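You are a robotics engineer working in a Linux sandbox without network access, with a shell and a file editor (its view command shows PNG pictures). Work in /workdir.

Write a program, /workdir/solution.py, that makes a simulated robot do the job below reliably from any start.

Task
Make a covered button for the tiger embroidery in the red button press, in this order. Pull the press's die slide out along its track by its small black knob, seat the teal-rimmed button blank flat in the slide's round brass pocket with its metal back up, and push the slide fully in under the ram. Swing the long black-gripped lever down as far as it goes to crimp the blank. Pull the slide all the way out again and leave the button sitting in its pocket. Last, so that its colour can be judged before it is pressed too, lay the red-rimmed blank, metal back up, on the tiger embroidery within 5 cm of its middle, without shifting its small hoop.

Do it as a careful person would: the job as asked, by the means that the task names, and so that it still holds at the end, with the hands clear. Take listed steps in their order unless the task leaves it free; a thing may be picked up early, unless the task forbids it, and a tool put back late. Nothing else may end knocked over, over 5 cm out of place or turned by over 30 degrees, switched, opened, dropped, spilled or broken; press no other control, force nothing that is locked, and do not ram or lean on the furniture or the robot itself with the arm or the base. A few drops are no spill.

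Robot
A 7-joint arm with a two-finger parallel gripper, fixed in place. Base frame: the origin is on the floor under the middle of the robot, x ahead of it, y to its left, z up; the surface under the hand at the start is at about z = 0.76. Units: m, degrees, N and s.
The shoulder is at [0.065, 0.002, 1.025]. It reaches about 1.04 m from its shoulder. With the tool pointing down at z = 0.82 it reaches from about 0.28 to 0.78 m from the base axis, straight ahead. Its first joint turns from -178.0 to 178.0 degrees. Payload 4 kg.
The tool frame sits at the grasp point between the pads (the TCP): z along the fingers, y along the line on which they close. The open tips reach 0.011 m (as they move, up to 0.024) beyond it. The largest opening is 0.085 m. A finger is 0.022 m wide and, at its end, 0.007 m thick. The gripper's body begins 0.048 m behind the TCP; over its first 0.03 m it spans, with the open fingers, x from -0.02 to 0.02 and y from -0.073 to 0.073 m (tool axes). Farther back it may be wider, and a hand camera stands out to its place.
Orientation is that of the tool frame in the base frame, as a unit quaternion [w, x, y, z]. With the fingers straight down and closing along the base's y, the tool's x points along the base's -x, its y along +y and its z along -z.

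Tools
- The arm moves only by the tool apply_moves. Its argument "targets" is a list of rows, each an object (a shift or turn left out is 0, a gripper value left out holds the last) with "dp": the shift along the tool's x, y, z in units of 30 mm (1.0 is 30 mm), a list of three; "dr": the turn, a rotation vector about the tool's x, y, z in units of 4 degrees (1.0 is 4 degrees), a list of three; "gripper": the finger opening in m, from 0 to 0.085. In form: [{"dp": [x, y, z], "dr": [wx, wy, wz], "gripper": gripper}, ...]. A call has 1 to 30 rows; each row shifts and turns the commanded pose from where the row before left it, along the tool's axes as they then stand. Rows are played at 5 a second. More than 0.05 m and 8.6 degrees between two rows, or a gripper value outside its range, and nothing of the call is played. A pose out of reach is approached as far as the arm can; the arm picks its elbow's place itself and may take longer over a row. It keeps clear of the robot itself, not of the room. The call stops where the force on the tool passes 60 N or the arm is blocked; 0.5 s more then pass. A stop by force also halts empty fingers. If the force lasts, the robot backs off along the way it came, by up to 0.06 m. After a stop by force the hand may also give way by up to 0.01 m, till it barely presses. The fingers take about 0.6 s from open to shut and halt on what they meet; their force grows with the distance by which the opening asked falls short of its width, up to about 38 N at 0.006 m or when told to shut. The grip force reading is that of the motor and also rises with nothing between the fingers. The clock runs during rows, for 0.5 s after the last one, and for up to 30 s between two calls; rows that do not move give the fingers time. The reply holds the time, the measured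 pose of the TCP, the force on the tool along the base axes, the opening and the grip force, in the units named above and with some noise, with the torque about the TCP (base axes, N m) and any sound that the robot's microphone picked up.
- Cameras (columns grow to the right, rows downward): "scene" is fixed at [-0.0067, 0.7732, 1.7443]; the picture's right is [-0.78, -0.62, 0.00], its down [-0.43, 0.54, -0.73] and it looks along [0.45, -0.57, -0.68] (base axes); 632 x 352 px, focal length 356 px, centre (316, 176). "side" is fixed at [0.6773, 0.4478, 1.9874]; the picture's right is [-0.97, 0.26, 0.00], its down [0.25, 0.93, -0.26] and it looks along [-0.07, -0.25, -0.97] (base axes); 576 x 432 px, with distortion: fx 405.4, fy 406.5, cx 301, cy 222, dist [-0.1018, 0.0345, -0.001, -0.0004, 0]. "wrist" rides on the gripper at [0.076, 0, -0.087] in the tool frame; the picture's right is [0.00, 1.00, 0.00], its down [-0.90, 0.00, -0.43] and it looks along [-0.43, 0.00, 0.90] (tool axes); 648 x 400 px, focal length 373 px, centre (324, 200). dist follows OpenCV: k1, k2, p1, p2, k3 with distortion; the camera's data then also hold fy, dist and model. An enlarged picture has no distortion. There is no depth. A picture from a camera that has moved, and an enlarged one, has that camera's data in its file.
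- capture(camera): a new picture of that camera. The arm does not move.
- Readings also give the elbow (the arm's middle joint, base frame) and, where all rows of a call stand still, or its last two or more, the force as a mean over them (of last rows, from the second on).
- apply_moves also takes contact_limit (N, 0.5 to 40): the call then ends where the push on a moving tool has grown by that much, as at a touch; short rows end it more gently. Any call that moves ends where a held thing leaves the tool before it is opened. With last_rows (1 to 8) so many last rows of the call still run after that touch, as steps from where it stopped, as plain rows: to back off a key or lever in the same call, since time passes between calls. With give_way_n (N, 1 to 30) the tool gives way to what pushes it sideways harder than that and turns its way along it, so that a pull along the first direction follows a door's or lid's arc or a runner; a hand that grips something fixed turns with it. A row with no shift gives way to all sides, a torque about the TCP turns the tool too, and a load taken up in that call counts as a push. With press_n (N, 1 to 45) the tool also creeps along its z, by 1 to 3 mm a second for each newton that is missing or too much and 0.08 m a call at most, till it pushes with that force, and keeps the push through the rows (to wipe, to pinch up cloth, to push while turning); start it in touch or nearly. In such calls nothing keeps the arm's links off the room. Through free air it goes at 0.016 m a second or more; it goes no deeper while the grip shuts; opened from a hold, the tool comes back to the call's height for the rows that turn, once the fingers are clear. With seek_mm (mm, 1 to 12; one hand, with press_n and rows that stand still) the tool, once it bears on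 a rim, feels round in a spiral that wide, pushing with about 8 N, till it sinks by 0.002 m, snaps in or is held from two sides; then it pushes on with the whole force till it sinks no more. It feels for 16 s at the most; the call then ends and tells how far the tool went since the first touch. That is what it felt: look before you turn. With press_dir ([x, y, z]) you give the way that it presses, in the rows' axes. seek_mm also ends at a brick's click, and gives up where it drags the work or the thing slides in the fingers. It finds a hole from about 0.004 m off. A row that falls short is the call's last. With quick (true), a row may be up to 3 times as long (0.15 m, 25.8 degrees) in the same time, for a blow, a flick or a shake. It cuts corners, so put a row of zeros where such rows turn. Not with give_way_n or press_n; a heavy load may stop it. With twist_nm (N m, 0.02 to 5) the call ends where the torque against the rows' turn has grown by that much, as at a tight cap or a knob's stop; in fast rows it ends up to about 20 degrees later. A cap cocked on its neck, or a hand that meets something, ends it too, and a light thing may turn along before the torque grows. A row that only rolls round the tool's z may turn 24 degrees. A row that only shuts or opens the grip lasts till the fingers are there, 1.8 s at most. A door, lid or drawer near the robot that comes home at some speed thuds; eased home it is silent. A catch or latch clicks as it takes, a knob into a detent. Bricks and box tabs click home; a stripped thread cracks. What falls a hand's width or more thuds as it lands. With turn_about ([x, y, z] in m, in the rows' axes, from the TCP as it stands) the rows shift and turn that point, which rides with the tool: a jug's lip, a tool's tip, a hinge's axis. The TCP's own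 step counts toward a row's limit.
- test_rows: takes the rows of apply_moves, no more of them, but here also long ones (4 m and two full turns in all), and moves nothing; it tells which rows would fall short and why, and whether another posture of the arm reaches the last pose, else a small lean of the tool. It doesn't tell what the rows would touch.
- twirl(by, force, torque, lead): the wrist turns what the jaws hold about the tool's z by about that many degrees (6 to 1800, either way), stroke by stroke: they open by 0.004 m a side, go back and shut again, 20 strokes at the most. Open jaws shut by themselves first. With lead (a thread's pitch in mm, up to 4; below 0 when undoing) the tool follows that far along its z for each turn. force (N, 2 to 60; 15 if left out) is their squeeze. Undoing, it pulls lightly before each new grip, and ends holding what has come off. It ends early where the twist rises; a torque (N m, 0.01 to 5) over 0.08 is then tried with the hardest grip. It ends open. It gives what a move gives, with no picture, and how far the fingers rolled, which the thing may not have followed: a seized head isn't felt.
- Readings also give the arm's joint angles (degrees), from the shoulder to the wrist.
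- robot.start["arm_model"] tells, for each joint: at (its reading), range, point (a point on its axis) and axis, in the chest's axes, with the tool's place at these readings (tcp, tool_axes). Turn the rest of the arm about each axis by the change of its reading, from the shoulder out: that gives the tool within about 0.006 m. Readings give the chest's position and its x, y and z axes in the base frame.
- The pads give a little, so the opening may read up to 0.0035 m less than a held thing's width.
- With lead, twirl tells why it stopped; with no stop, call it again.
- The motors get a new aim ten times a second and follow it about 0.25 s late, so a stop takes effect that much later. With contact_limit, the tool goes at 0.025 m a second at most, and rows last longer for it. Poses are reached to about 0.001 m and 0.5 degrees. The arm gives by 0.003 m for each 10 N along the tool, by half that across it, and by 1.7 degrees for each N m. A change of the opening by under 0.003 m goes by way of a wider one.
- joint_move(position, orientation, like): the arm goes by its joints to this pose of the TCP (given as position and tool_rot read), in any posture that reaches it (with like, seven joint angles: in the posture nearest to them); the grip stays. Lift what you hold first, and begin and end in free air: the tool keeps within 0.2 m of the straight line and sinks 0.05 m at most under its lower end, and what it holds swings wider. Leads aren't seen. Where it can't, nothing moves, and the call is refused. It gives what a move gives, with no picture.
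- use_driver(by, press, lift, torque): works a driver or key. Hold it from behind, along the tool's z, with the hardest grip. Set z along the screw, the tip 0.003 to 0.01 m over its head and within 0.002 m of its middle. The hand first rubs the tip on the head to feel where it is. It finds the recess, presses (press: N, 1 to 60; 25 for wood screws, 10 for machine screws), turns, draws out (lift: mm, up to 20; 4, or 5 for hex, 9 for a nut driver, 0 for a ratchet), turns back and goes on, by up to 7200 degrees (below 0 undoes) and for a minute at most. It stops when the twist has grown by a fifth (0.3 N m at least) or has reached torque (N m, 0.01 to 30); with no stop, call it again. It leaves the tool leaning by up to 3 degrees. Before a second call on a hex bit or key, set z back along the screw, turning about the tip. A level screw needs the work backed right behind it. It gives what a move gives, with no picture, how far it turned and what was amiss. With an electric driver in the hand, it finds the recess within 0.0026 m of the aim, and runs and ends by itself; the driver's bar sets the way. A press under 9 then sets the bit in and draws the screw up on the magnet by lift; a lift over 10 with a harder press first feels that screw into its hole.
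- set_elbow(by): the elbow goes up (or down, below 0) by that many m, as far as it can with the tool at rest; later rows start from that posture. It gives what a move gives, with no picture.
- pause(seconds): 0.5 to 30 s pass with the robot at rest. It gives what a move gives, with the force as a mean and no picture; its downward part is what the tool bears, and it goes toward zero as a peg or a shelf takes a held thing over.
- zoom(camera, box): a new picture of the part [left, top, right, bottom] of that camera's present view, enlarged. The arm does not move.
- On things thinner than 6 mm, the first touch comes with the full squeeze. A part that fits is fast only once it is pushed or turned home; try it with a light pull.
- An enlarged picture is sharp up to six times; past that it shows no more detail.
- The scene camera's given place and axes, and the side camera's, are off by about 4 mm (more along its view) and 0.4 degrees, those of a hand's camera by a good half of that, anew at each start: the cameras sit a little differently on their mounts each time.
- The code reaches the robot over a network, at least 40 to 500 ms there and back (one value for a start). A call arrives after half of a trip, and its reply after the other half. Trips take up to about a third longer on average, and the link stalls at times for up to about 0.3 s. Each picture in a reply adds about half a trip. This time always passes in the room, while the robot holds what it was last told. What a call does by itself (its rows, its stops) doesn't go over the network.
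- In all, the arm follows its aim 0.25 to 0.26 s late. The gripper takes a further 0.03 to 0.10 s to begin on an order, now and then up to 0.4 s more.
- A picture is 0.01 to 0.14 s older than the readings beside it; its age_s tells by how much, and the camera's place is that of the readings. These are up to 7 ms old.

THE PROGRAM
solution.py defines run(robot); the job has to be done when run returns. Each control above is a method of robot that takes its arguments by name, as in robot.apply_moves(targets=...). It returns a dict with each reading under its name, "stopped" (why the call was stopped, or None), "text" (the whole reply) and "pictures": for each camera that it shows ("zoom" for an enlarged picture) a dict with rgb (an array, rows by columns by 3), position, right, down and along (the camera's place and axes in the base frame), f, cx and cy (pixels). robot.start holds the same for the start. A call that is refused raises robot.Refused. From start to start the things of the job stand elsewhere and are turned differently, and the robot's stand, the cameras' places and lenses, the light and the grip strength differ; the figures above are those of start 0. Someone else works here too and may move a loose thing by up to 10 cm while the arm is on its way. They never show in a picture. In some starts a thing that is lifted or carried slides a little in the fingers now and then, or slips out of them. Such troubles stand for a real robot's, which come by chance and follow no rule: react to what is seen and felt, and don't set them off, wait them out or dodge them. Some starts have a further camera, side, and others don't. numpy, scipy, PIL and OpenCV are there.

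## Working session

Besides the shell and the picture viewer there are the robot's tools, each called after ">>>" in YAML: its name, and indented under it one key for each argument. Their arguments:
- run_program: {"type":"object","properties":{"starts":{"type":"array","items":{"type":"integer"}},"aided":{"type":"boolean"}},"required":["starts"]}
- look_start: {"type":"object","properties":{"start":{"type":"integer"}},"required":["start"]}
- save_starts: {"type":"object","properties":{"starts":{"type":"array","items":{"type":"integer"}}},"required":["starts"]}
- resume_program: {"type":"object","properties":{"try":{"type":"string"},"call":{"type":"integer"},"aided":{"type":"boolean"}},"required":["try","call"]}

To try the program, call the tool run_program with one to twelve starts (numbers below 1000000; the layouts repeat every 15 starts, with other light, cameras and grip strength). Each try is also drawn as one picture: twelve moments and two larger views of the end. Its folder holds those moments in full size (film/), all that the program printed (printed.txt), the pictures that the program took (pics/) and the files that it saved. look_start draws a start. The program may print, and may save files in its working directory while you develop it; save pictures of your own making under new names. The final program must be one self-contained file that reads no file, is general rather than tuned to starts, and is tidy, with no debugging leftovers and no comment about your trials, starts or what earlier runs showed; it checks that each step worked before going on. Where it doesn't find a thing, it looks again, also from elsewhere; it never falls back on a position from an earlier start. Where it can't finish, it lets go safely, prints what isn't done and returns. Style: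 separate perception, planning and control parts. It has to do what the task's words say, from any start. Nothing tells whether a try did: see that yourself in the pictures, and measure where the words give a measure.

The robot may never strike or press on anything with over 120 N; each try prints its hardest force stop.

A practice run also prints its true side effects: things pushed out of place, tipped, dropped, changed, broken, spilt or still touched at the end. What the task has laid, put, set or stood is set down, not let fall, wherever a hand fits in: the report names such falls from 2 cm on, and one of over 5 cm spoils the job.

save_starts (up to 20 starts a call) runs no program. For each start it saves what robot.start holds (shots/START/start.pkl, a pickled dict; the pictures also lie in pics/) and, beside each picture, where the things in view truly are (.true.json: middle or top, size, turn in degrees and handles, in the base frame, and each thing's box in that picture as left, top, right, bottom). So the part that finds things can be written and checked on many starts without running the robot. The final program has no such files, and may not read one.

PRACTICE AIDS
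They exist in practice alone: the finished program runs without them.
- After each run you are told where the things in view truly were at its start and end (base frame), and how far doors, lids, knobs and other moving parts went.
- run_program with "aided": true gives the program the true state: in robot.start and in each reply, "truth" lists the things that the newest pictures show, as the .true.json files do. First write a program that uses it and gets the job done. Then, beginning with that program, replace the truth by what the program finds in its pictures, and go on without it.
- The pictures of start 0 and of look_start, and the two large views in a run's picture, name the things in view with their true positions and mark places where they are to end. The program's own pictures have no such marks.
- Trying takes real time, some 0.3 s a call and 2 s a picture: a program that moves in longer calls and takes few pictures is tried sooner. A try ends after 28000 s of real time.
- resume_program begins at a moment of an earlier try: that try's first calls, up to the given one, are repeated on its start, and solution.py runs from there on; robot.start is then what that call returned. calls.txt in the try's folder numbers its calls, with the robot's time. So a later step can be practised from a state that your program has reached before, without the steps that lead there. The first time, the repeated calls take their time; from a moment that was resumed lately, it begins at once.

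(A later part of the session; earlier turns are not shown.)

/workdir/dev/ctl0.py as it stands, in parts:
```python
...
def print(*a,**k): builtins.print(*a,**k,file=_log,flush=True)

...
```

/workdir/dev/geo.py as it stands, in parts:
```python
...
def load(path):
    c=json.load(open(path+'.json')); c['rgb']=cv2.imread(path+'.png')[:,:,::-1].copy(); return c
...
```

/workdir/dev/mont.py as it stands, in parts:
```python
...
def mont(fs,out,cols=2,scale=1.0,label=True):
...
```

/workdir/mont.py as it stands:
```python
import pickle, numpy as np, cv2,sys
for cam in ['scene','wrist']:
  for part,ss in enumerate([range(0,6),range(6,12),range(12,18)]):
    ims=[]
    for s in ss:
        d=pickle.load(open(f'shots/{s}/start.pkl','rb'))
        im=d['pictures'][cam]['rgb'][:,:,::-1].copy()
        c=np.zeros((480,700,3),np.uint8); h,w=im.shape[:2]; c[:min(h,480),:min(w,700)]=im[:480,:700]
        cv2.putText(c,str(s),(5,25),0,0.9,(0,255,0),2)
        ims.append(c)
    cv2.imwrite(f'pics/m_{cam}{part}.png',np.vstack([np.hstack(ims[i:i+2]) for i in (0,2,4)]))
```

```bash
cd /workdir && ls -R . | head -80 && cat src/a_head.py src/d_kin.py src/e_route.py
```

```text
.:
dev
mont.py
pics
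runs
shots
solution.py
src
start0
summ.py

./dev:
ctl0.py
e1.py
e2.py
e3.py
e4.py
e5.py
e6.py
geo.py
kin.py
lib.py
model0.py
mont.py
t1.py
t2.py
t3.py
t4.py
t5.py
t6.py

./pics:
a.png
m_scene0.png
m_scene1.png
m_scene2.png
m_wrist0.png
m_wrist1.png
m_wrist2.png

./runs:
002_start0
003_start0
004_start0
005_start0
006_start0
007_start0
008_start0
009_start3
009_start5
010_start16
010_start17
010_start18
010_start21
010_start22
010_start23
010_start24
010_start25
010_start26
010_start27
010_start29
010_start4

./runs/002_start0:
calls.txt
film
film.png
pics
printed.txt
solution.py

./runs/002_start0/film:
00_0s.png
01_0s.png
02_6s.png
03_6s.png
04_6s.png
05_11s.png
06_11s.png
07_17s.png
"""Make a covered button in the button press, then lay a second blank on the tiger embroidery.

Parts: geometry and the shapes of the things, perception (pictures in, places out),
planning (places in, poses and postures out), control (the robot's calls), and the job.
Lengths are in metres, angles in degrees, and places in the base frame unless said otherwise.
"""
from collections import namedtuple

import cv2
import numpy as np
from scipy import ndimage
from scipy.optimize import least_squares
from scipy.spatial.transform import Rotation

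# ======================================================================================
# Geometry
# ======================================================================================

UP = np.array([0.0, 0.0, 1.0])
Pose = namedtuple("Pose", "p R")


class JobError(Exception):
    """A step could not be done."""


def turn(axis, degrees):
    return Rotation.from_euler(axis, degrees, degrees=True).as_matrix()


def turn_between(first, second):
    """The rotation vector, in degrees and in the first frame's axes, that leads to the second."""
    return Rotation.from_matrix(first.T @ second).as_rotvec(degrees=True)


def wrap(degrees):
    return (degrees + 180.0) % 360.0 - 180.0


def azimuth(p):
    return float(np.degrees(np.arctan2(p[1], p[0])))


def level(degrees):
    """The horizontal unit vector with this azimuth."""
    return turn("z", degrees)[:, 0]


def tool_axes(heading, tilt):
    """Fingers down, leaning by tilt towards heading and closing across it; the camera trails behind."""
    return turn("z", heading) @ turn("y", -tilt) @ np.diag([-1.0, 1.0, -1.0])


def heading_of(R):
    return wrap(azimuth(R[:, 1]) - 90.0)


def shifted(pose, by):
    return Pose(pose.p + by, pose.R)


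def at_height(pose, z):
    return Pose(np.array([pose.p[0], pose.p[1], z]), pose.R)


def subdivide(start, poses, step, turn_step):
    """The poses along straight lines from start through the given ones, in limited steps."""
    out = []
    for goal in poses:
        spin = turn_between(start.R, goal.R)
        count = max(1, int(np.ceil(max(np.linalg.norm(goal.p - start.p) / step,
                                       np.linalg.norm(spin) / turn_step) - 1e-9)))
        for part in np.arange(1, count + 1) / count:
            out.append(Pose(start.p + part * (goal.p - start.p),
                            start.R @ Rotation.from_rotvec(part * spin, degrees=True).as_matrix()))
        start = goal
    return out


class Kinematics:
    """The arm's joints: where a posture puts the tool, and which postures can follow a path."""

    def __init__(self, start):
        model = start["arm_model"]
        chest, axes = np.array(start["chest position"]), np.array(start["chest axes"]).T
        self.zero = np.array(model["at"], float)
        self.low, self.high = np.array(model["range"], float).T
        self.points = np.array(model["point"]) @ axes.T + chest
        self.axes = np.array(model["axis"]) @ axes.T
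        self.axes /= np.linalg.norm(self.axes, axis=1, keepdims=True)
        self.crosses = [np.cross(np.eye(3), axis) for axis in self.axes]
        self.tool = Pose(axes @ model["tcp"] + chest,
                         Rotation.from_matrix(axes @ np.array(model["tool_axes"]).T).as_matrix())
        self.upright, points, _ = self.forward(np.zeros(7))
        self.shoulder = np.array([*points[0][:2], points[1][2]])
        self.upper_arm, self.forearm, self.hand = np.diff([*points[[1, 3, 5], 2], self.upright.p[2]])

    def forward(self, joints):
        """The tool's pose, and a point and the axis of every joint."""
        R, shift, points, axes = np.eye(3), np.zeros(3), [], []
        for point, axis, cross, angle in zip(self.points, self.axes, self.crosses,
                                             np.radians(joints - self.zero)):
            points.append(R @ point + shift)
            axes.append(R @ axis)
            R = R @ (np.eye(3) + np.sin(angle) * cross + (1 - np.cos(angle)) * cross @ cross)
            shift = points[-1] - R @ point
        return Pose(R @ self.tool.p + shift, R @ self.tool.R), np.array(points), np.array(axes)

    def solve(self, pose, joints):
        """The posture for a pose that needs the least motion from the given one, or None."""
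        for _ in range(20):
            now, points, axes = self.forward(joints)
            error = np.r_[pose.p - now.p, 0.3 * Rotation.from_matrix(pose.R @ now.R.T).as_rotvec()]
            if np.linalg.norm(error) < 5e-4:
                return joints
            jacobian = np.vstack([np.cross(axes, now.p - points).T, 0.3 * axes.T])
            change = np.degrees(jacobian.T @ np.linalg.solve(jacobian @ jacobian.T + 1e-4 * np.eye(6), error))
            joints = joints + change * min(1.0, 15.0 / np.abs(change).max())
        return None

    def postures(self, pose):
        """Postures for a pose, with the elbow swung more or less to either side."""
        reach = pose.p - self.hand * pose.R[:, 2] - self.shoulder
        length = np.linalg.norm(reach)
        along = (self.upper_arm ** 2 - self.forearm ** 2 + length ** 2) / (2 * length)
        if not abs(along) < self.upper_arm:
            return
        line = reach / length
        side = np.cross(UP, line) / np.linalg.norm(np.cross(UP, line))
        for swing in np.radians(np.arange(-60, 61, 10)):
            upper = along * line + np.sqrt(self.upper_arm ** 2 - along ** 2) * (
                np.cos(swing) * np.cross(line, side) + np.sin(swing) * side)
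            q1 = azimuth(upper)
            q2 = np.degrees(np.arccos(np.clip(upper[2] / self.upper_arm, -1, 1)))
            R = turn("z", q1) @ turn("y", q2)
            lower = R.T @ (reach - upper) / self.forearm
            q3, q4 = -azimuth(lower), np.degrees(np.arccos(np.clip(lower[2], -1, 1)))
            R = (R @ turn("z", -q3) @ turn("y", q4)).T @ pose.R @ self.upright.R.T
            q5, q6 = -azimuth(R[:, 2]), np.degrees(np.arccos(np.clip(R[2, 2], -1, 1)))
            q7 = -azimuth([-R[2, 0], R[2, 1]])
            joints = self.solve(pose, np.array([q1, q2, q3, q4, q5, q6, q7]))
            if joints is not None and self.room(joints) > 0:
                yield joints

    def room(self, joints):
        """Degrees left to the joints' ends, to a straight wrist and to an elbow below the shoulder."""
        return min((joints - self.low).min(), (self.high - joints).min(), joints[5], 95.0 - abs(joints[1]))

    def follow(self, joints, path):
        """The least room on the way along a path (below 0 where it fails), and the last posture."""
        least = np.inf
        for pose in subdivide(self.forward(joints)[0], path, 0.05, 10.0):
            joints = self.solve(pose, joints)
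            if joints is None or self.room(joints) < 0:
                return -1.0, None
            least = min(least, self.room(joints))
        return least, joints


def crossings(start, goal, height):
    """Ways from one pose to another at no less than a height: turning the short way, and the long way."""
    first, last = at_height(start, max(start.p[2], height)), at_height(goal, max(goal.p[2], height))
    radii = [np.hypot(*first.p[:2]), np.hypot(*last.p[:2])]
    short = wrap(heading_of(last.R) - heading_of(first.R))
    lean = turn_between(first.R, turn("z", -short) @ last.R)
    for spin in (short, short - np.copysign(360.0, short)):
        way = [first]
        for part in np.linspace(0.0, 1.0, 9)[1:]:
            p = first.p + part * (last.p - first.p)
            p[:2] *= max(1.0, np.interp(part, [0, 1], radii) * 0.95 / max(np.hypot(*p[:2]), 1e-6))
            way.append(Pose(p, turn("z", part * spin) @ first.R
                            @ Rotation.from_rotvec(part * lean, degrees=True).as_matrix()))
        yield way + [goal]


def direct_route(kinematics, joints, path, height):
    """(room, way): the better way from a posture to the start of a path, judged with the path."""
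    best = (-1.0, None)
    for way in crossings(kinematics.forward(joints)[0], path[0], height):
        room, _ = kinematics.follow(joints, way + path[1:])
        if room > best[0]:
            best = (room, way)
        if room >= AMPLE_ROOM:
            break
    return best


def staging_pose(pose):
    """A place high up and near the robot, where the arm is free to change its posture."""
    return Pose(STAGE_RADIUS * level(azimuth(pose.p)) + STAGE_HEIGHT * UP, tool_axes(heading_of(pose.R), 0.0))


def staged_route(kinematics, joints, path, height):
    """(room, posture, way): a new posture at the staging pose, and the way from there to a path."""
    stage = staging_pose(path[0])
    way = next(crossings(stage, path[0], height))
    best, best_merit = (-1.0, None, None), -np.inf
    for posture in kinematics.postures(stage):
        room, _ = kinematics.follow(posture, way + path[1:])
        merit = min(room, 25.0) - 0.02 * np.abs(posture - joints).max() - 0.05 * abs(posture[2])
        if room > 0 and merit > best_merit:
            best, best_merit = (room, posture, way), merit
    return best
```

```bash
cd /workdir && cat dev/ctl0.py dev/e4.py dev/e5.py dev/e6.py dev/geo.py dev/mont.py; head -c 600 dev/model0.py
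```

```text
class Arm:
    def __init__(self, robot):
        self.robot = robot; self.state = robot.start; self.kin = Kinematics(robot.start if 'arm_model' in robot.start else MODEL0)
    @property
    def pose(self):
        w,x,y,z=self.state['tool_rot']
        return Pose(np.array(self.state['position']),Rotation.from_quat([x,y,z,w]).as_matrix())
    @property
    def joints(self): return np.array(self.state['joint angles'])
    def log(self,tag,goal=None):
        s=self.state
        e='' if goal is None else 'err %s %.2f'%(np.round((self.pose.p-goal.p)*1000,1),np.linalg.norm(turn_between(goal.R,self.pose.R)))
        print(tag,s['position'],e,(s['stopped'] or '')[:45],'F',s['ft_force'],'o',s['opening'],s['finger_force'],*[(k,v) for k,v in s.items() if k not in KNOWN and not k.startswith('stopped') and k!='mean force'])
    def rows(self,poses,step,turn_step,start=None):
        rows=[];last=start or self.pose
        for q in subdivide(last,poses,step,turn_step):
            rows.append({'dp':(last.R.T@(q.p-last.p)/0.03).tolist(),'dr':(turn_between(last.R,q.R)/4).tolist()}); last=q
        return rows
    def move(self,poses,step=0.03,turn_step=6,start=None,tag='move',**kw):
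        rows=self.rows(poses,step,turn_step,start)
        for i in range(0,len(rows),30):
            self.state=self.robot.apply_moves(targets=rows[i:i+30],**kw)
            if self.state['stopped']: break
        if tag: self.log(tag,poses[-1])
    def settle(self,pose,n=3):
        for i in range(n):
            if np.linalg.norm(self.pose.p-pose.p)<0.0005: break
            self.move([Pose(self.pose.p+0.55*(pose.p-self.pose.p),self.pose.R)],tag=None)
        self.log('  settled %d'%i,pose)
    def grip(self,w):
        self.state=self.robot.apply_moves(targets=[{'gripper':w}]); self.log('grip %.3f'%w)
    def jm(self,path):
        m,q=self.kin.best_posture(path,self.joints)
        x,y,z,w=Rotation.from_matrix(path[0].R).as_quat()
        self.state=self.robot.joint_move(position=path[0].p.tolist(),orientation=[w,x,y,z],like=q.tolist())
        print('jm',np.round(q),self.state['joint angles'],self.state['time']); self.log('jm',path[0])
    def zoom(self,pt,z):
        R=self.pose.R; c=self.pose.p+R@np.array([0.076,0,-0.087]); d=R.T@(np.array(pt)-c)
        al=d@[-0.4306,0,0.9026]; u=324+372.8*d[1]/al; v=200+372.8*(d@[-0.9026,0,-0.4306])/al
        w,h=324/z,200/z; u=np.clip(u,w,648-w); v=np.clip(v,h,400-h)
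        return self.robot.zoom(camera='wrist',box=[int(u-w),int(v-h),int(u+w),int(v+h)])
def tr(state,name):
    return [t for t in state['truth'] if t['name']==name]
import builtins
_log=open('log.txt','w')
def print(*a,**k): builtins.print(*a,**k,file=_log,flush=True)

KNOWN=['stopped', 'text', 'time', 'position', 'tool_rot', 'ft_force', 'moment', 'opening', 'finger_force', 'joint angles', 'elbow', "joints allow a turn about the tool's z of", 'chest position', 'chest axes', 'truth', 'pictures','arm_model']
AMPLE_ROOM=12; STAGE_RADIUS=0.45; STAGE_HEIGHT=1.10
def go(a,path,height=0.93):
    room,way=direct_route(a.kin,a.joints,path,height)
    if room<AMPLE_ROOM:
        r2,q,w2=staged_route(a.kin,a.joints,path,height)
        if r2>room:
            st=staging_pose(path[0]); back=Pose(staging_pose(a.pose).p,a.pose.R)
            a.move([back],0.04,tag=None)
            x,y,z,w=Rotation.from_matrix(st.R).as_quat()
            a.state=a.robot.joint_move(position=st.p.tolist(),orientation=[w,x,y,z],like=q.tolist()); way=w2; room=r2
            print('jm',np.round(q),a.joints,a.state['time'])
    a.move(way,0.04,7,tag='go room %.0f'%room); print('  q',a.joints,a.state['time'])
O=np.array([0.86,0.01,0.76]); h=0; Rp=turn('z',h); W=lambda *x:O+Rp@np.array(x)
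def slide(a,x0,x1):
    R=tool_axes(h,30); b=-0.017*R[:,2]
    hov=Pose(W(-0.16,0,0.2),R); kn=Pose(W(-0.04+x0,0,0.038)+b,R); end=Pose(W(-0.04+x1,0,0.038)+b,R)
    go(a,[hov,kn,end]); a.grip(0.04)
    pre=shifted(kn,-0.03*R[:,2])
    a.move([pre]); a.move([kn],0.005); a.settle(kn); a.grip(0.0)
    a.move([end],0.005,contact_limit=8)
    a.grip(0.04)
    a.move([shifted(a.pose,-0.05*R[:,2]),hov]); r=a.robot.capture(camera='wrist'); print(tr(r,'die slide')[0]['now'],tr(r,'button blank')[0])
def run(robot):
    a=Arm(robot); 
    slide(a,0,-0.086)
    B=np.array([0.306,0.126,0.76]); R=tool_axes(-150,15); b=-0.0233*R[:,2]-0.004*R[:,0]
    up=Pose(B+[0,0,0.2],R); g=Pose(B+b+[0,0,0.003],R)
    R2=tool_axes(h,15); pl=[Pose(W(-0.14,0,0.2),R2),Pose(W(-0.08,0,0.05),R2)]; go(a,[up,g]+next(crossings(g,pl[0],0.93))+pl); a.grip(0.04)
    pre=shifted(g,0.01*UP); a.move([pre]); a.settle(pre); a.move([g],0.005); a.settle(g)
    a.grip(0.0); held=a.pose.R.T@(B-a.pose.p); print('held',held)
    a.move([shifted(g,0.05*UP)],0.01); a.zoom(a.pose.p+0.02*R[:,2],2)
    a.move([up])
    R=tool_axes(h,15); b=-R@held
    pk=Pose(W(-0.08,0,0.024)+b,R); hov=Pose(W(-0.14,0,0.2),R)
    go(a,[hov,pk]); pre=shifted(pk,0.035*UP); a.move([pre]); a.settle(pre); robot.capture(camera='wrist'); a.zoom(W(-0.08,0,0.045),2)
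    pre=shifted(pk,0.01*UP); a.move([pre],0.005); a.settle(pre)
    a.move([shifted(a.pose,-0.012*UP)],0.001,contact_limit=3); a.log('touch',pk); a.zoom(W(-0.08,0,0.04),2)
    a.grip(0.04); a.zoom(W(-0.08,0,0.04),2)
    print(tr(robot.capture(camera='wrist'),'button blank')[0])
    a.move([shifted(a.pose,0.05*UP),hov]); a.zoom(W(-0.08,0,0.03),4)
    slide(a,-0.08,0.006)
    def lev(ang):
        an=np.radians(ang-2.7); R=tool_axes(h,75-ang*65/90)
        return Pose(W(0.022-0.15*np.sin(an),-0.034,0.125+0.15*np.cos(an))-0.008*R[:,2],R)
    pre=shifted(lev(0),-0.12*lev(0).R[:,2])
    a.move([shifted(a.pose,-0.05*level(h)+0.05*UP)])
    go(a,[pre]+[lev(x) for x in range(0,100,10)]); a.grip(0.06); robot.capture(camera='wrist')
    a.move([lev(0)],0.01); a.settle(lev(0)); a.grip(0); robot.capture(camera='wrist')
    last=0
    for x in (10,20,30,40,50,60,65,70,75,80,83,86,88,90,92,94,96):
        a.move([lev(y) for y in np.linspace(last,x,4)[1:]],start=lev(last),tag='lever %d'%x); last=x
        if x>=60:
            r=robot.capture(camera='wrist'); print('    ',[ (t['name'],t['now']) for t in r['truth'] if t['name'] in('press lever','press ram')],a.state['moment'])
        if np.linalg.norm(a.state['ft_force'])>35: break
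    robot.zoom(camera='scene',box=[230,70,350,200])
    a.move([lev(y) for y in np.linspace(last,45,12)[1:]],start=lev(last),tag='lever back')
    a.move([lev(y) for y in np.linspace(45,10,12)[1:]],start=lev(45),tag='lever back')
    a.grip(0.06); robot.pause(seconds=1); r=robot.capture(camera='wrist'); print('    ',[ (t['name'],t['now']) for t in r['truth'] if t['name'] in('press lever','press ram')])
    a.move([shifted(a.pose,-0.1*a.pose.R[:,2])])
    slide(a,0,-0.086); a.zoom(W(-0.08,0,0.03),4)
O=np.array([0.86,0.01,0.76]); h=0; Rp=turn('z',h); W=lambda *x:O+Rp@np.array(x)
def state(robot):
    r=robot.zoom(camera='scene',box=[230,70,350,200]); return [ (t['name'],t['now']) for t in r['truth'] if t['name'] in('press lever','press ram')]
def run(robot):
    a=Arm(robot)
    def lev(ang):
        an=np.radians(ang-2.7); R=tool_axes(h,55+ang/9)
        return Pose(W(0.022-0.168*np.sin(an),-0.034,0.125+0.168*np.cos(an))-0.008*R[:,2],R)
    pre=shifted(lev(0),-0.10*lev(0).R[:,2])
    go(a,[pre]+[lev(x) for x in range(0,100,10)]); a.grip(0.06); a.zoom(W(0.029,-0.034,0.28),3)
    a.move([lev(0)],0.01); a.settle(lev(0)); a.grip(0); robot.capture(camera='wrist')
    last=0
    def rep(x):
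        an=np.radians(x-2.7); F=np.array(a.state['ft_force']); d=a.pose.p-W(0.022,-0.034,0.125)
        print('%3d Ft %5.1f Fr %5.1f Fy %5.1f r %.1f ang %.1f o %.1f'%(x,F@[np.cos(an),0,np.sin(an)],F@[-np.sin(an),0,np.cos(an)],F[1],np.linalg.norm(d)*1000,np.degrees(np.arctan2(-d[0],d[2])),a.state['opening']*1000),a.state['moment'],a.state['stopped'] or '',state(robot) if x in(30,60) or x>=78 else '',*[(k,v) for k,v in a.state.items() if k not in KNOWN])
    for x in (10,20,30,40,50,60,70,75,80,83,86,88,90,92,94,96,98,100):
        a.move([lev(y) for y in np.linspace(last,x,4)[1:]],start=lev(last),tag=None); last=x; rep(x)
        if np.linalg.norm(a.state['ft_force'])>35: break
    for x in (70,45,20,5):
        a.move([lev(y) for y in np.linspace(last,x,7)[1:]],start=lev(last),tag=None); last=x; rep(x)
    a.grip(0.06); print(state(robot))
    a.move([shifted(a.pose,-0.1*a.pose.R[:,2])])
import pickle
CAM=np.array([0.076,0,-0.087]); CAM_ALONG=np.array([-0.4306,0,0.9026])
def look_pose(target,heading,tilt,distance,ahead=0.0):
    R=tool_axes(heading,tilt); sight=R@turn('y',-ahead)@CAM_ALONG
    return Pose(target-distance*sight-R@CAM,R)
def run(robot):
    a=Arm(robot); data=[]; things={}
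    def shot(tag,zoom=None):
        r=robot.capture(camera='wrist') if zoom is None else a.zoom(*zoom)
        p=list(r['pictures'].values())[0]
        for t in r['truth']: things[(t['name'],tuple(t.get('centre',t.get('top'))))]=t
        data.append(dict(tag=tag,pic=p,truth=r['truth'],pose=(a.pose.p,a.pose.R),opening=a.state['opening']))
    def pick(cands,height=0.93):
        for c in cands:
            if direct_route(a.kin,a.joints,[c],height)[0]>=AMPLE_ROOM: return go(a,[c],height)
        for c in cands:
            if staged_route(a.kin,a.joints,[c],height)[0]>=8: return go(a,[c],height)
        print('NO WAY')
    azs=[-70,-25,20,65]
    if azimuth(a.pose.p)>0: azs.reverse()
    for az in azs:
        pick([look_pose(0.6*level(az)+0.76*UP,az+180,-33.5,0.68)],1.15); shot('survey')
    die=[t for t in things.values() if t['name']=='press die'][0]; O=np.array(die['top'])-[0,0,0.024]; h=die['yaw']+90
    W=lambda *x:O+turn('z',h)@np.array(x); side=1 if wrap(h-azimuth(O))>0 else -1
    for opts in ([(0,t,0.31) for t in (5,12,19,26)],[(dh,t,0.30) for dh,t in ((40,15),(35,25),(30,32),(25,35))],[(0,36,0.27),(10,36,0.27)]):
        pick([look_pose(W(-0.035,0,0.02),h+dh*side,tilt,d,3) for dh,tilt,d in opts]); shot('press')
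    shot('slide',(W(-0.02,0,0.03),3))
    for t in [t for t in things.values() if t['name']=='button blank' and np.linalg.norm(np.array(t['centre'])-O)>0.25][:2]:
        B=np.array(t['centre']); az=azimuth(B)
        pick([look_pose(B,az+dh,tilt,0.35) for dh,tilt in((180,-25),(180,-10),(90,-25),(-90,-25),(180,0))]); shot('over'); shot('overz',(B,4))
        B=np.array(min([t for t in data[-2]['truth'] if t['name']=='button blank'],key=lambda t:np.linalg.norm(np.array(t['centre'])-B))['centre'])
        Rs=[tool_axes(az+dh,15) for dh in((180,150,-150) if np.hypot(*B[:2])<0.4 else (30,-30,0))]
        pick([Pose(B+0.045*UP-0.0233*R[:,2]-0.004*R[:,0],R) for R in Rs]); shot('hover'); shot('hoverz',(B,3))
    H=np.array([t for t in things.values() if t['name']=='tiger embroidery hoop'][0]['centre']); az=azimuth(H)
    pick([look_pose(H,az+dh,15,0.27,5) for dh in(30,-30,50,-50)]); shot('hoop')
    pickle.dump(dict(data=data,things=list(things.values())),open('data.pkl','wb'))
import json,numpy as np,cv2
def load(path):
    c=json.load(open(path+'.json')); c['rgb']=cv2.imread(path+'.png')[:,:,::-1].copy(); return c
def ray(c,u,v):
    d=np.array(c['along'])+np.array(c['right'])*(u-c['cx'])/c['f']+np.array(c['down'])*(v-c['cy'])/c['f']; return np.array(c['position']),d/np.linalg.norm(d)
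def tri(obs):
    A=np.zeros((3,3));b=np.zeros(3)
    for c,u,v in obs:
        o,d=ray(c,u,v); M=np.eye(3)-np.outer(d,d); A+=M;b+=M@o
    p=np.linalg.solve(A,b); res=[np.linalg.norm(np.cross(p-ray(*o)[0],ray(*o)[1]))*1000 for o in obs]
    return p,res
def atz(c,u,v,z):
    o,d=ray(c,u,v); return o+d*(z-o[2])/d[2]
def atx(c,u,v,x):
    o,d=ray(c,u,v); return o+d*(x-o[0])/d[0]
def proj(c,P):
    d=np.atleast_2d(P)-c['position']; z=d@c['along']; return np.c_[c['cx']+c['f']*(d@c['right'])/z,c['cy']+c['f']*(d@c['down'])/z]
import cv2,numpy as np,sys
def mont(fs,out,cols=2,scale=1.0,label=True):
    ims=[]
    for f in fs:
        im=cv2.imread(f) if isinstance(f,str) else f
        if scale!=1: im=cv2.resize(im,None,fx=scale,fy=scale,interpolation=cv2.INTER_AREA)
        im=im.copy()
        if label and isinstance(f,str): cv2.putText(im,f.split('/')[-1][:-4],(3,14),0,0.45,(0,255,0),1)
        ims.append(im)
    H=max(i.shape[0] for i in ims); W=max(i.shape[1] for i in ims)
    rows=(len(ims)+cols-1)//cols
    c=np.zeros((H*rows,W*cols,3),np.uint8)
    for n,im in enumerate(ims): c[n//cols*H:n//cols*H+im.shape[0],n%cols*W:n%cols*W+im.shape[1]]=im
    cv2.imwrite(out,c)
if __name__=='__main__':
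    mont(sys.argv[3:],'pics/a.png',int(sys.argv[1]),float(sys.argv[2]))
MODEL0={'arm_model': {'at': [107.38, -28.06, 68.73, 81.29, 27.39, 107.53, 147.67], 'range': [[-175.0, 175.0], [-126.0, 126.0], [-175.0, 175.0], [2.0, 145.0], [-175.0, 175.0], [-117.0, 117.0], [-175.0, 175.0]], 'point': [[0.06, 0.0, -0.1284], [0.0651, 0.0016, 0.0], [0.1008, -0.0909, 0.1856], [0.1266, -0.1811, 0.3741], [0.2908, -0.0706, 0.4399], [0.376, -0.0165, 0.4719], [0.3761, -0.0163, 0.3045]], 'axis': [[0.0, 0.0, 1.0], [-0.9543, -0.2988, 0.0], [-0.1406, 0.4489, -0.8824], [-0.5919, 0.6764, 0.4384], [-0.8058, -0.5092, -0.3023], [-0.5341, 0.8454, -0.0002], [-0.001, -0.0004, 1.0]], 'slides': [F
```

```bash
cd /workdir && grep -l "NO WAY" runs/010*/log.txt; python3 - <<'E'
import pickle,numpy as np
d=pickle.load(open('runs/010_start16/data.pkl','rb'))
for x in d['data']: print(x['tag'],x['pic']['rgb'].shape,round(x['pic']['f']),np.round(x['pic']['position'],3),np.round(x['pic']['along'],2))
print(d['data'][0]['pic'].keys())
for t in d['things']: print(t)
E
nproc; free -g
```

```text
survey (400, 648, 3) 373 [ 0.173 -0.477  1.434] [ 0.05 -0.13 -0.99]
survey (400, 648, 3) 373 [ 0.461 -0.214  1.433] [ 0.12 -0.06 -0.99]
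survey (400, 648, 3) 373 [0.471 0.175 1.435] [ 0.13  0.05 -0.99]
survey (400, 648, 3) 373 [0.264 0.406 1.43 ] [ 0.08  0.12 -0.99]
press (400, 648, 3) 373 [ 0.601 -0.192  1.038] [ 0.5   0.   -0.86]
press (400, 648, 3) 373 [ 0.614 -0.323  0.996] [ 0.5   0.42 -0.76]
press (400, 648, 3) 373 [ 0.533 -0.19   0.899] [ 0.88 -0.   -0.48]
slide (400, 648, 3) 1118 [ 0.533 -0.19   0.899] [ 0.88 -0.   -0.48]
over (400, 648, 3) 373 [ 0.358 -0.163  1.118] [-0.01  0.   -1.  ]
overz (400, 648, 3) 1491 [ 0.358 -0.163  1.118] [-0.01  0.   -1.  ]
hover (400, 648, 3) 373 [ 0.443 -0.206  0.898] [-0.6   0.28 -0.75]
hoverz (400, 648, 3) 1118 [ 0.443 -0.206  0.898] [-0.6   0.28 -0.75]
over (400, 648, 3) 373 [0.398 0.126 1.117] [-0.01 -0.   -1.  ]
overz (400, 648, 3) 1491 [0.398 0.126 1.117] [-0.01 -0.   -1.  ]
hover (400, 648, 3) 373 [0.328 0.053 0.899] [ 0.43  0.48 -0.77]
hoverz (400, 648, 3) 1118 [0.328 0.053 0.9  ] [ 0.43  0.48 -0.77]
hoop (400, 648, 3) 373 [0.556 0.368 0.961] [ 0.21  0.62 -0.75]
dict_keys(['position', 'right', 'down', 'along', 'f', 'cx', 'cy', 'age_s', 'rgb'])
{'name': 'die slide', 'centre': [0.799, -0.19, 0.78], 'handles': [[0.77, -0.19, 0.798]], 'moves': 'slides', 'axis': [-1.0, 0.0, 0.0], 'now': 0.0, 'shut_open': [0.0, 0.08]}
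{'name': 'button blank', 'centre': [0.354, -0.164, 0.767], 'size': [0.029, 0.029, 0.014], 'yaw': -90.0, 'tilt': 0, 'foot_top_z': [0.76, 0.774]}
{'name': 'press die', 'top': [0.81, -0.19, 0.784], 'size': [0.032, 0.032], 'yaw': -90.0}
{'name': 'press lever', 'centre': [0.837, -0.224, 0.984], 'handles': [[0.839, -0.224, 1.035]], 'moves': 'turns', 'axis': [0.0, -1.0, 0.0], 'pivot': [0.832, -0.224, 0.885], 'now': -0.0, 'shut_open': [0.0, 90.0]}
{'name': 'button blank', 'centre': [0.394, 0.126, 0.767], 'size': [0.029, 0.029, 0.014], 'yaw': -161.0, 'tilt': 0, 'foot_top_z': [0.76, 0.774]}
{'name': 'tiger embroidery hoop', 'centre': [0.614, 0.551, 0.767], 'size': [0.108, 0.116, 0.013], 'yaw': -90.0, 'tilt': 0, 'foot_top_z': [0.76, 0.773]}
{'name': 'press ram', 'centre': [0.81, -0.19, 0.874], 'moves': 'slides', 'axis': [0.0, 0.0, -1.0], 'now': 0.0, 'shut_open': [-0.001, 0.031]}
{'name': 'winder chuck', 'centre': [0.515, -0.13, 0.806], 'moves': 'turns', 'axis': [0.0, 0.0, 1.0], 'pivot': [0.515, -0.13, 0.802], 'now': 0.0, 'shut_open': [0.0, 360.0]}
{'name': 'empty spool', 'centre': [0.615, -0.05, 0.78], 'size': [0.03, 0.029, 0.04], 'yaw': -90.0, 'tilt': 0, 'foot_top_z': [0.76, 0.8]}
{'name': 'winder crank', 'centre': [0.484, -0.23, 0.823], 'handles': [[0.467, -0.23, 0.836]], 'moves': 'turns', 'axis': [0.0, 0.0, 1.0], 'pivot': [0.515, -0.23, 0.802], 'now': 0.0, 'shut_open': [0.0, 360.0]}
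{'name': 'button blank', 'centre': [0.695, -0.04, 0.767], 'size': [0.029, 0.029, 0.014], 'yaw': -10.0, 'tilt': 0, 'foot_top_z': [0.76, 0.774]}
{'name': 'empty spool', 'centre': [0.63, -0.005, 0.78], 'size': [0.03, 0.029, 0.04], 'yaw': -90.0, 'tilt': 0, 'foot_top_z': [0.76, 0.8]}
{'name': 'floss cone', 'centre': [0.515, -0.02, 0.824], 'size': [0.048, 0.047, 0.096], 'yaw': -90.0, 'tilt': 0, 'foot_top_z': [0.776, 0.872]}
{'name': 'thread offcut', 'centre': [0.66, 0.04, 0.76], 'corners': [[0.677, 0.04, 0.76], [0.643, 0.04, 0.76], [0.643, 0.04, 0.76], [0.677, 0.04, 0.76]], 'top_z': 0.76}
{'name': 'floss bobbin', 'centre': [0.705, 0.095, 0.763], 'size': [0.032, 0.038, 0.006], 'yaw': -105.0, 'tilt': 0, 'foot_top_z': [0.76, 0.766]}
{'name': 'floss bobbin', 'centre': [0.853, 0.045, 0.767], 'size': [0.032, 0.038, 0.006], 'yaw': -87.0, 'tilt': 0, 'foot_top_z': [0.764, 0.77]}
{'name': 'floss cone', 'centre': [1.02, -0.12, 0.808], 'size': [0.048, 0.047, 0.096], 'yaw': -90.0, 'tilt': 0, 'foot_top_z': [0.76, 0.856]}
{'name': 'floss bobbin', 'centre': [0.7, 0.15, 0.763], 'size': [0.032, 0.038, 0.006], 'yaw': -65.0, 'tilt': 0, 'foot_top_z': [0.76, 0.766]}
{'name': 'practice hoop', 'centre': [0.54, 0.152, 0.765], 'size': [0.158, 0.169, 0.011], 'yaw': -70.0, 'tilt': 0, 'foot_top_z': [0.76, 0.771]}
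{'name': 'floss bobbin', 'centre': [0.798, 0.145, 0.767], 'size': [0.032, 0.038, 0.006], 'yaw': -94.0, 'tilt': 0, 'foot_top_z': [0.764, 0.77]}
{'name': 'parked thread', 'centre': [0.579, 0.5, 0.772], 'corners': [[0.602, 0.507, 0.772], [0.602, 0.507, 0.772], [0.556, 0.496, 0.768], [0.556, 0.496, 0.768]], 'top_z': 0.774}
{'name': 'parked thread', 'centre': [0.581, 0.5, 0.772], 'corners': [[0.602, 0.507, 0.772], [0.602, 0.507, 0.772], [0.559, 0.496, 0.77], [0.559, 0.496, 0.77]], 'top_z': 0.775}
{'name': 'parked thread', 'centre': [0.577, 0.503, 0.772], 'corners': [[0.588, 0.512, 0.774], [0.586, 0.52, 0.772], [0.56, 0.495, 0.768], [0.56, 0.495, 0.768]], 'top_z': 0.776}
{'name': 'parked thread', 'centre': [0.644, 0.517, 0.77], 'corners': [[0.663, 0.505, 0.771], [0.615, 0.551, 0.773], [0.615, 0.551, 0.773], [0.65, 0.491, 0.761]], 'top_z': 0.775}
{'name': 'parked thread', 'centre': [0.656, 0.509, 0.769], 'corners': [[0.667, 0.511, 0.774], [0.653, 0.516, 0.766], [0.637, 0.52, 0.772], [0.654, 0.49, 0.76]], 'top_z': 0.775}
{'name': 'parked thread', 'centre': [0.645, 0.531, 0.772], 'corners': [[0.67, 0.533, 0.765], [0.616, 0.549, 0.773], [0.616, 0.549, 0.773], [0.664, 0.516, 0.762]], 'top_z': 0.777}
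{'name': 'parked thread', 'centre': [0.657, 0.558, 0.772], 'corners': [[0.672, 0.555, 0.769], [0.671, 0.56, 0.77], [0.642, 0.556, 0.773], [0.641, 0.547, 0.772]], 'top_z': 0.774}
{'name': 'parked thread', 'centre': [0.589, 0.587, 0.773], 'corners': [[0.598, 0.562, 0.774], [0.59, 0.6, 0.773], [0.57, 0.605, 0.767], [0.59, 0.555, 0.772]], 'top_z': 0.779}
{'name': 'linen cloth', 'centre': [0.586, 0.584, 0.764], 'corners': [[0.681, 0.559, 0.76], [0.641, 0.683, 0.76], [0.509, 0.56, 0.764], [0.549, 0.489, 0.762]], 'top_z': 0.788}
{'name': 'parked thread', 'centre': [0.593, 0.595, 0.773], 'corners': [[0.603, 0.621, 0.763], [0.603, 0.621, 0.763], [0.589, 0.566, 0.772], [0.592, 0.567, 0.773]], 'top_z': 0.782}
2
               total        used        free      shared  buff/cache   available
Mem:               3           0           3           0           0           3
Swap:              0           0           0
```

```bash
cd /workdir && cat > dev/dd.py <<'E'
import pickle,glob,numpy as np,cv2,sys
sys.path.insert(0,'/workdir/dev')
from mont import mont
def sets():
    out={}
    for f in sorted(glob.glob('/workdir/runs/0*_start*/data.pkl')):
        out[int(f.split('start')[1].split('/')[0])]=f
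    return dict(sorted(out.items()))
def load(s): return pickle.load(open(sets()[s],'rb'))
def tagged(d,tag): return [x for x in d['data'] if x['tag']==tag]
def bgr(x): return np.ascontiguousarray(x['pic']['rgb'][:,:,::-1])
E
python3 - <<'E'
import sys; sys.path.insert(0,'dev')
from dd import *
print(list(sets()))
ims=[]
for s in (16,22):
    d=load(s); ims+=[bgr(x) for x in tagged(d,'survey')]
mont(ims,'pics/a.png',2,1.0)
E
```

```text
[3, 4, 5, 16, 17, 18, 21, 22, 23, 24, 25, 26, 27, 29]
```

View /workdir/pics/a.png

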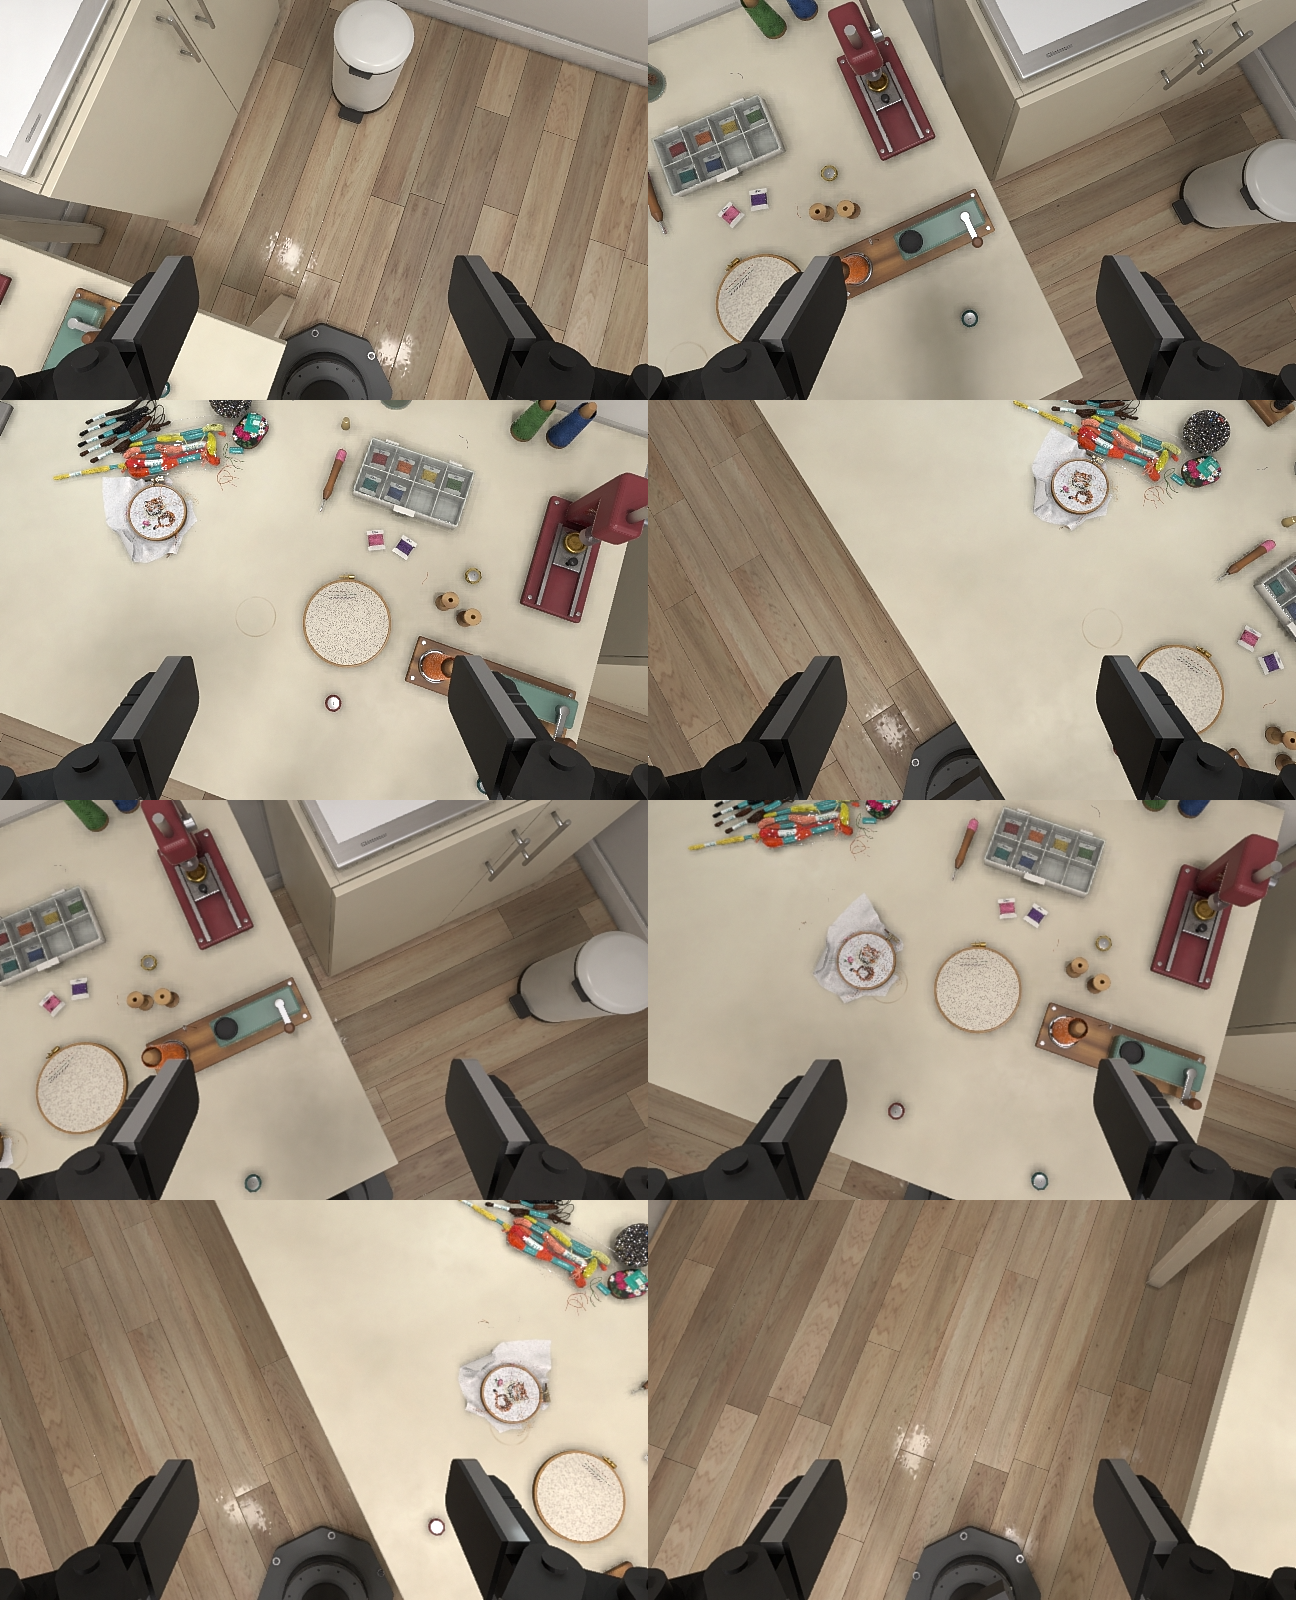

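```bash
cd /workdir && python3 - <<'E'
import sys; sys.path.insert(0,'dev')
from dd import *
ims=[]
for s in (16,24):
    d=load(s); ims+=[bgr(x) for x in tagged(d,'press')+tagged(d,'slide')]
mont(ims,'pics/a.png',2,1.0)
E
```

```text
(no output)
```

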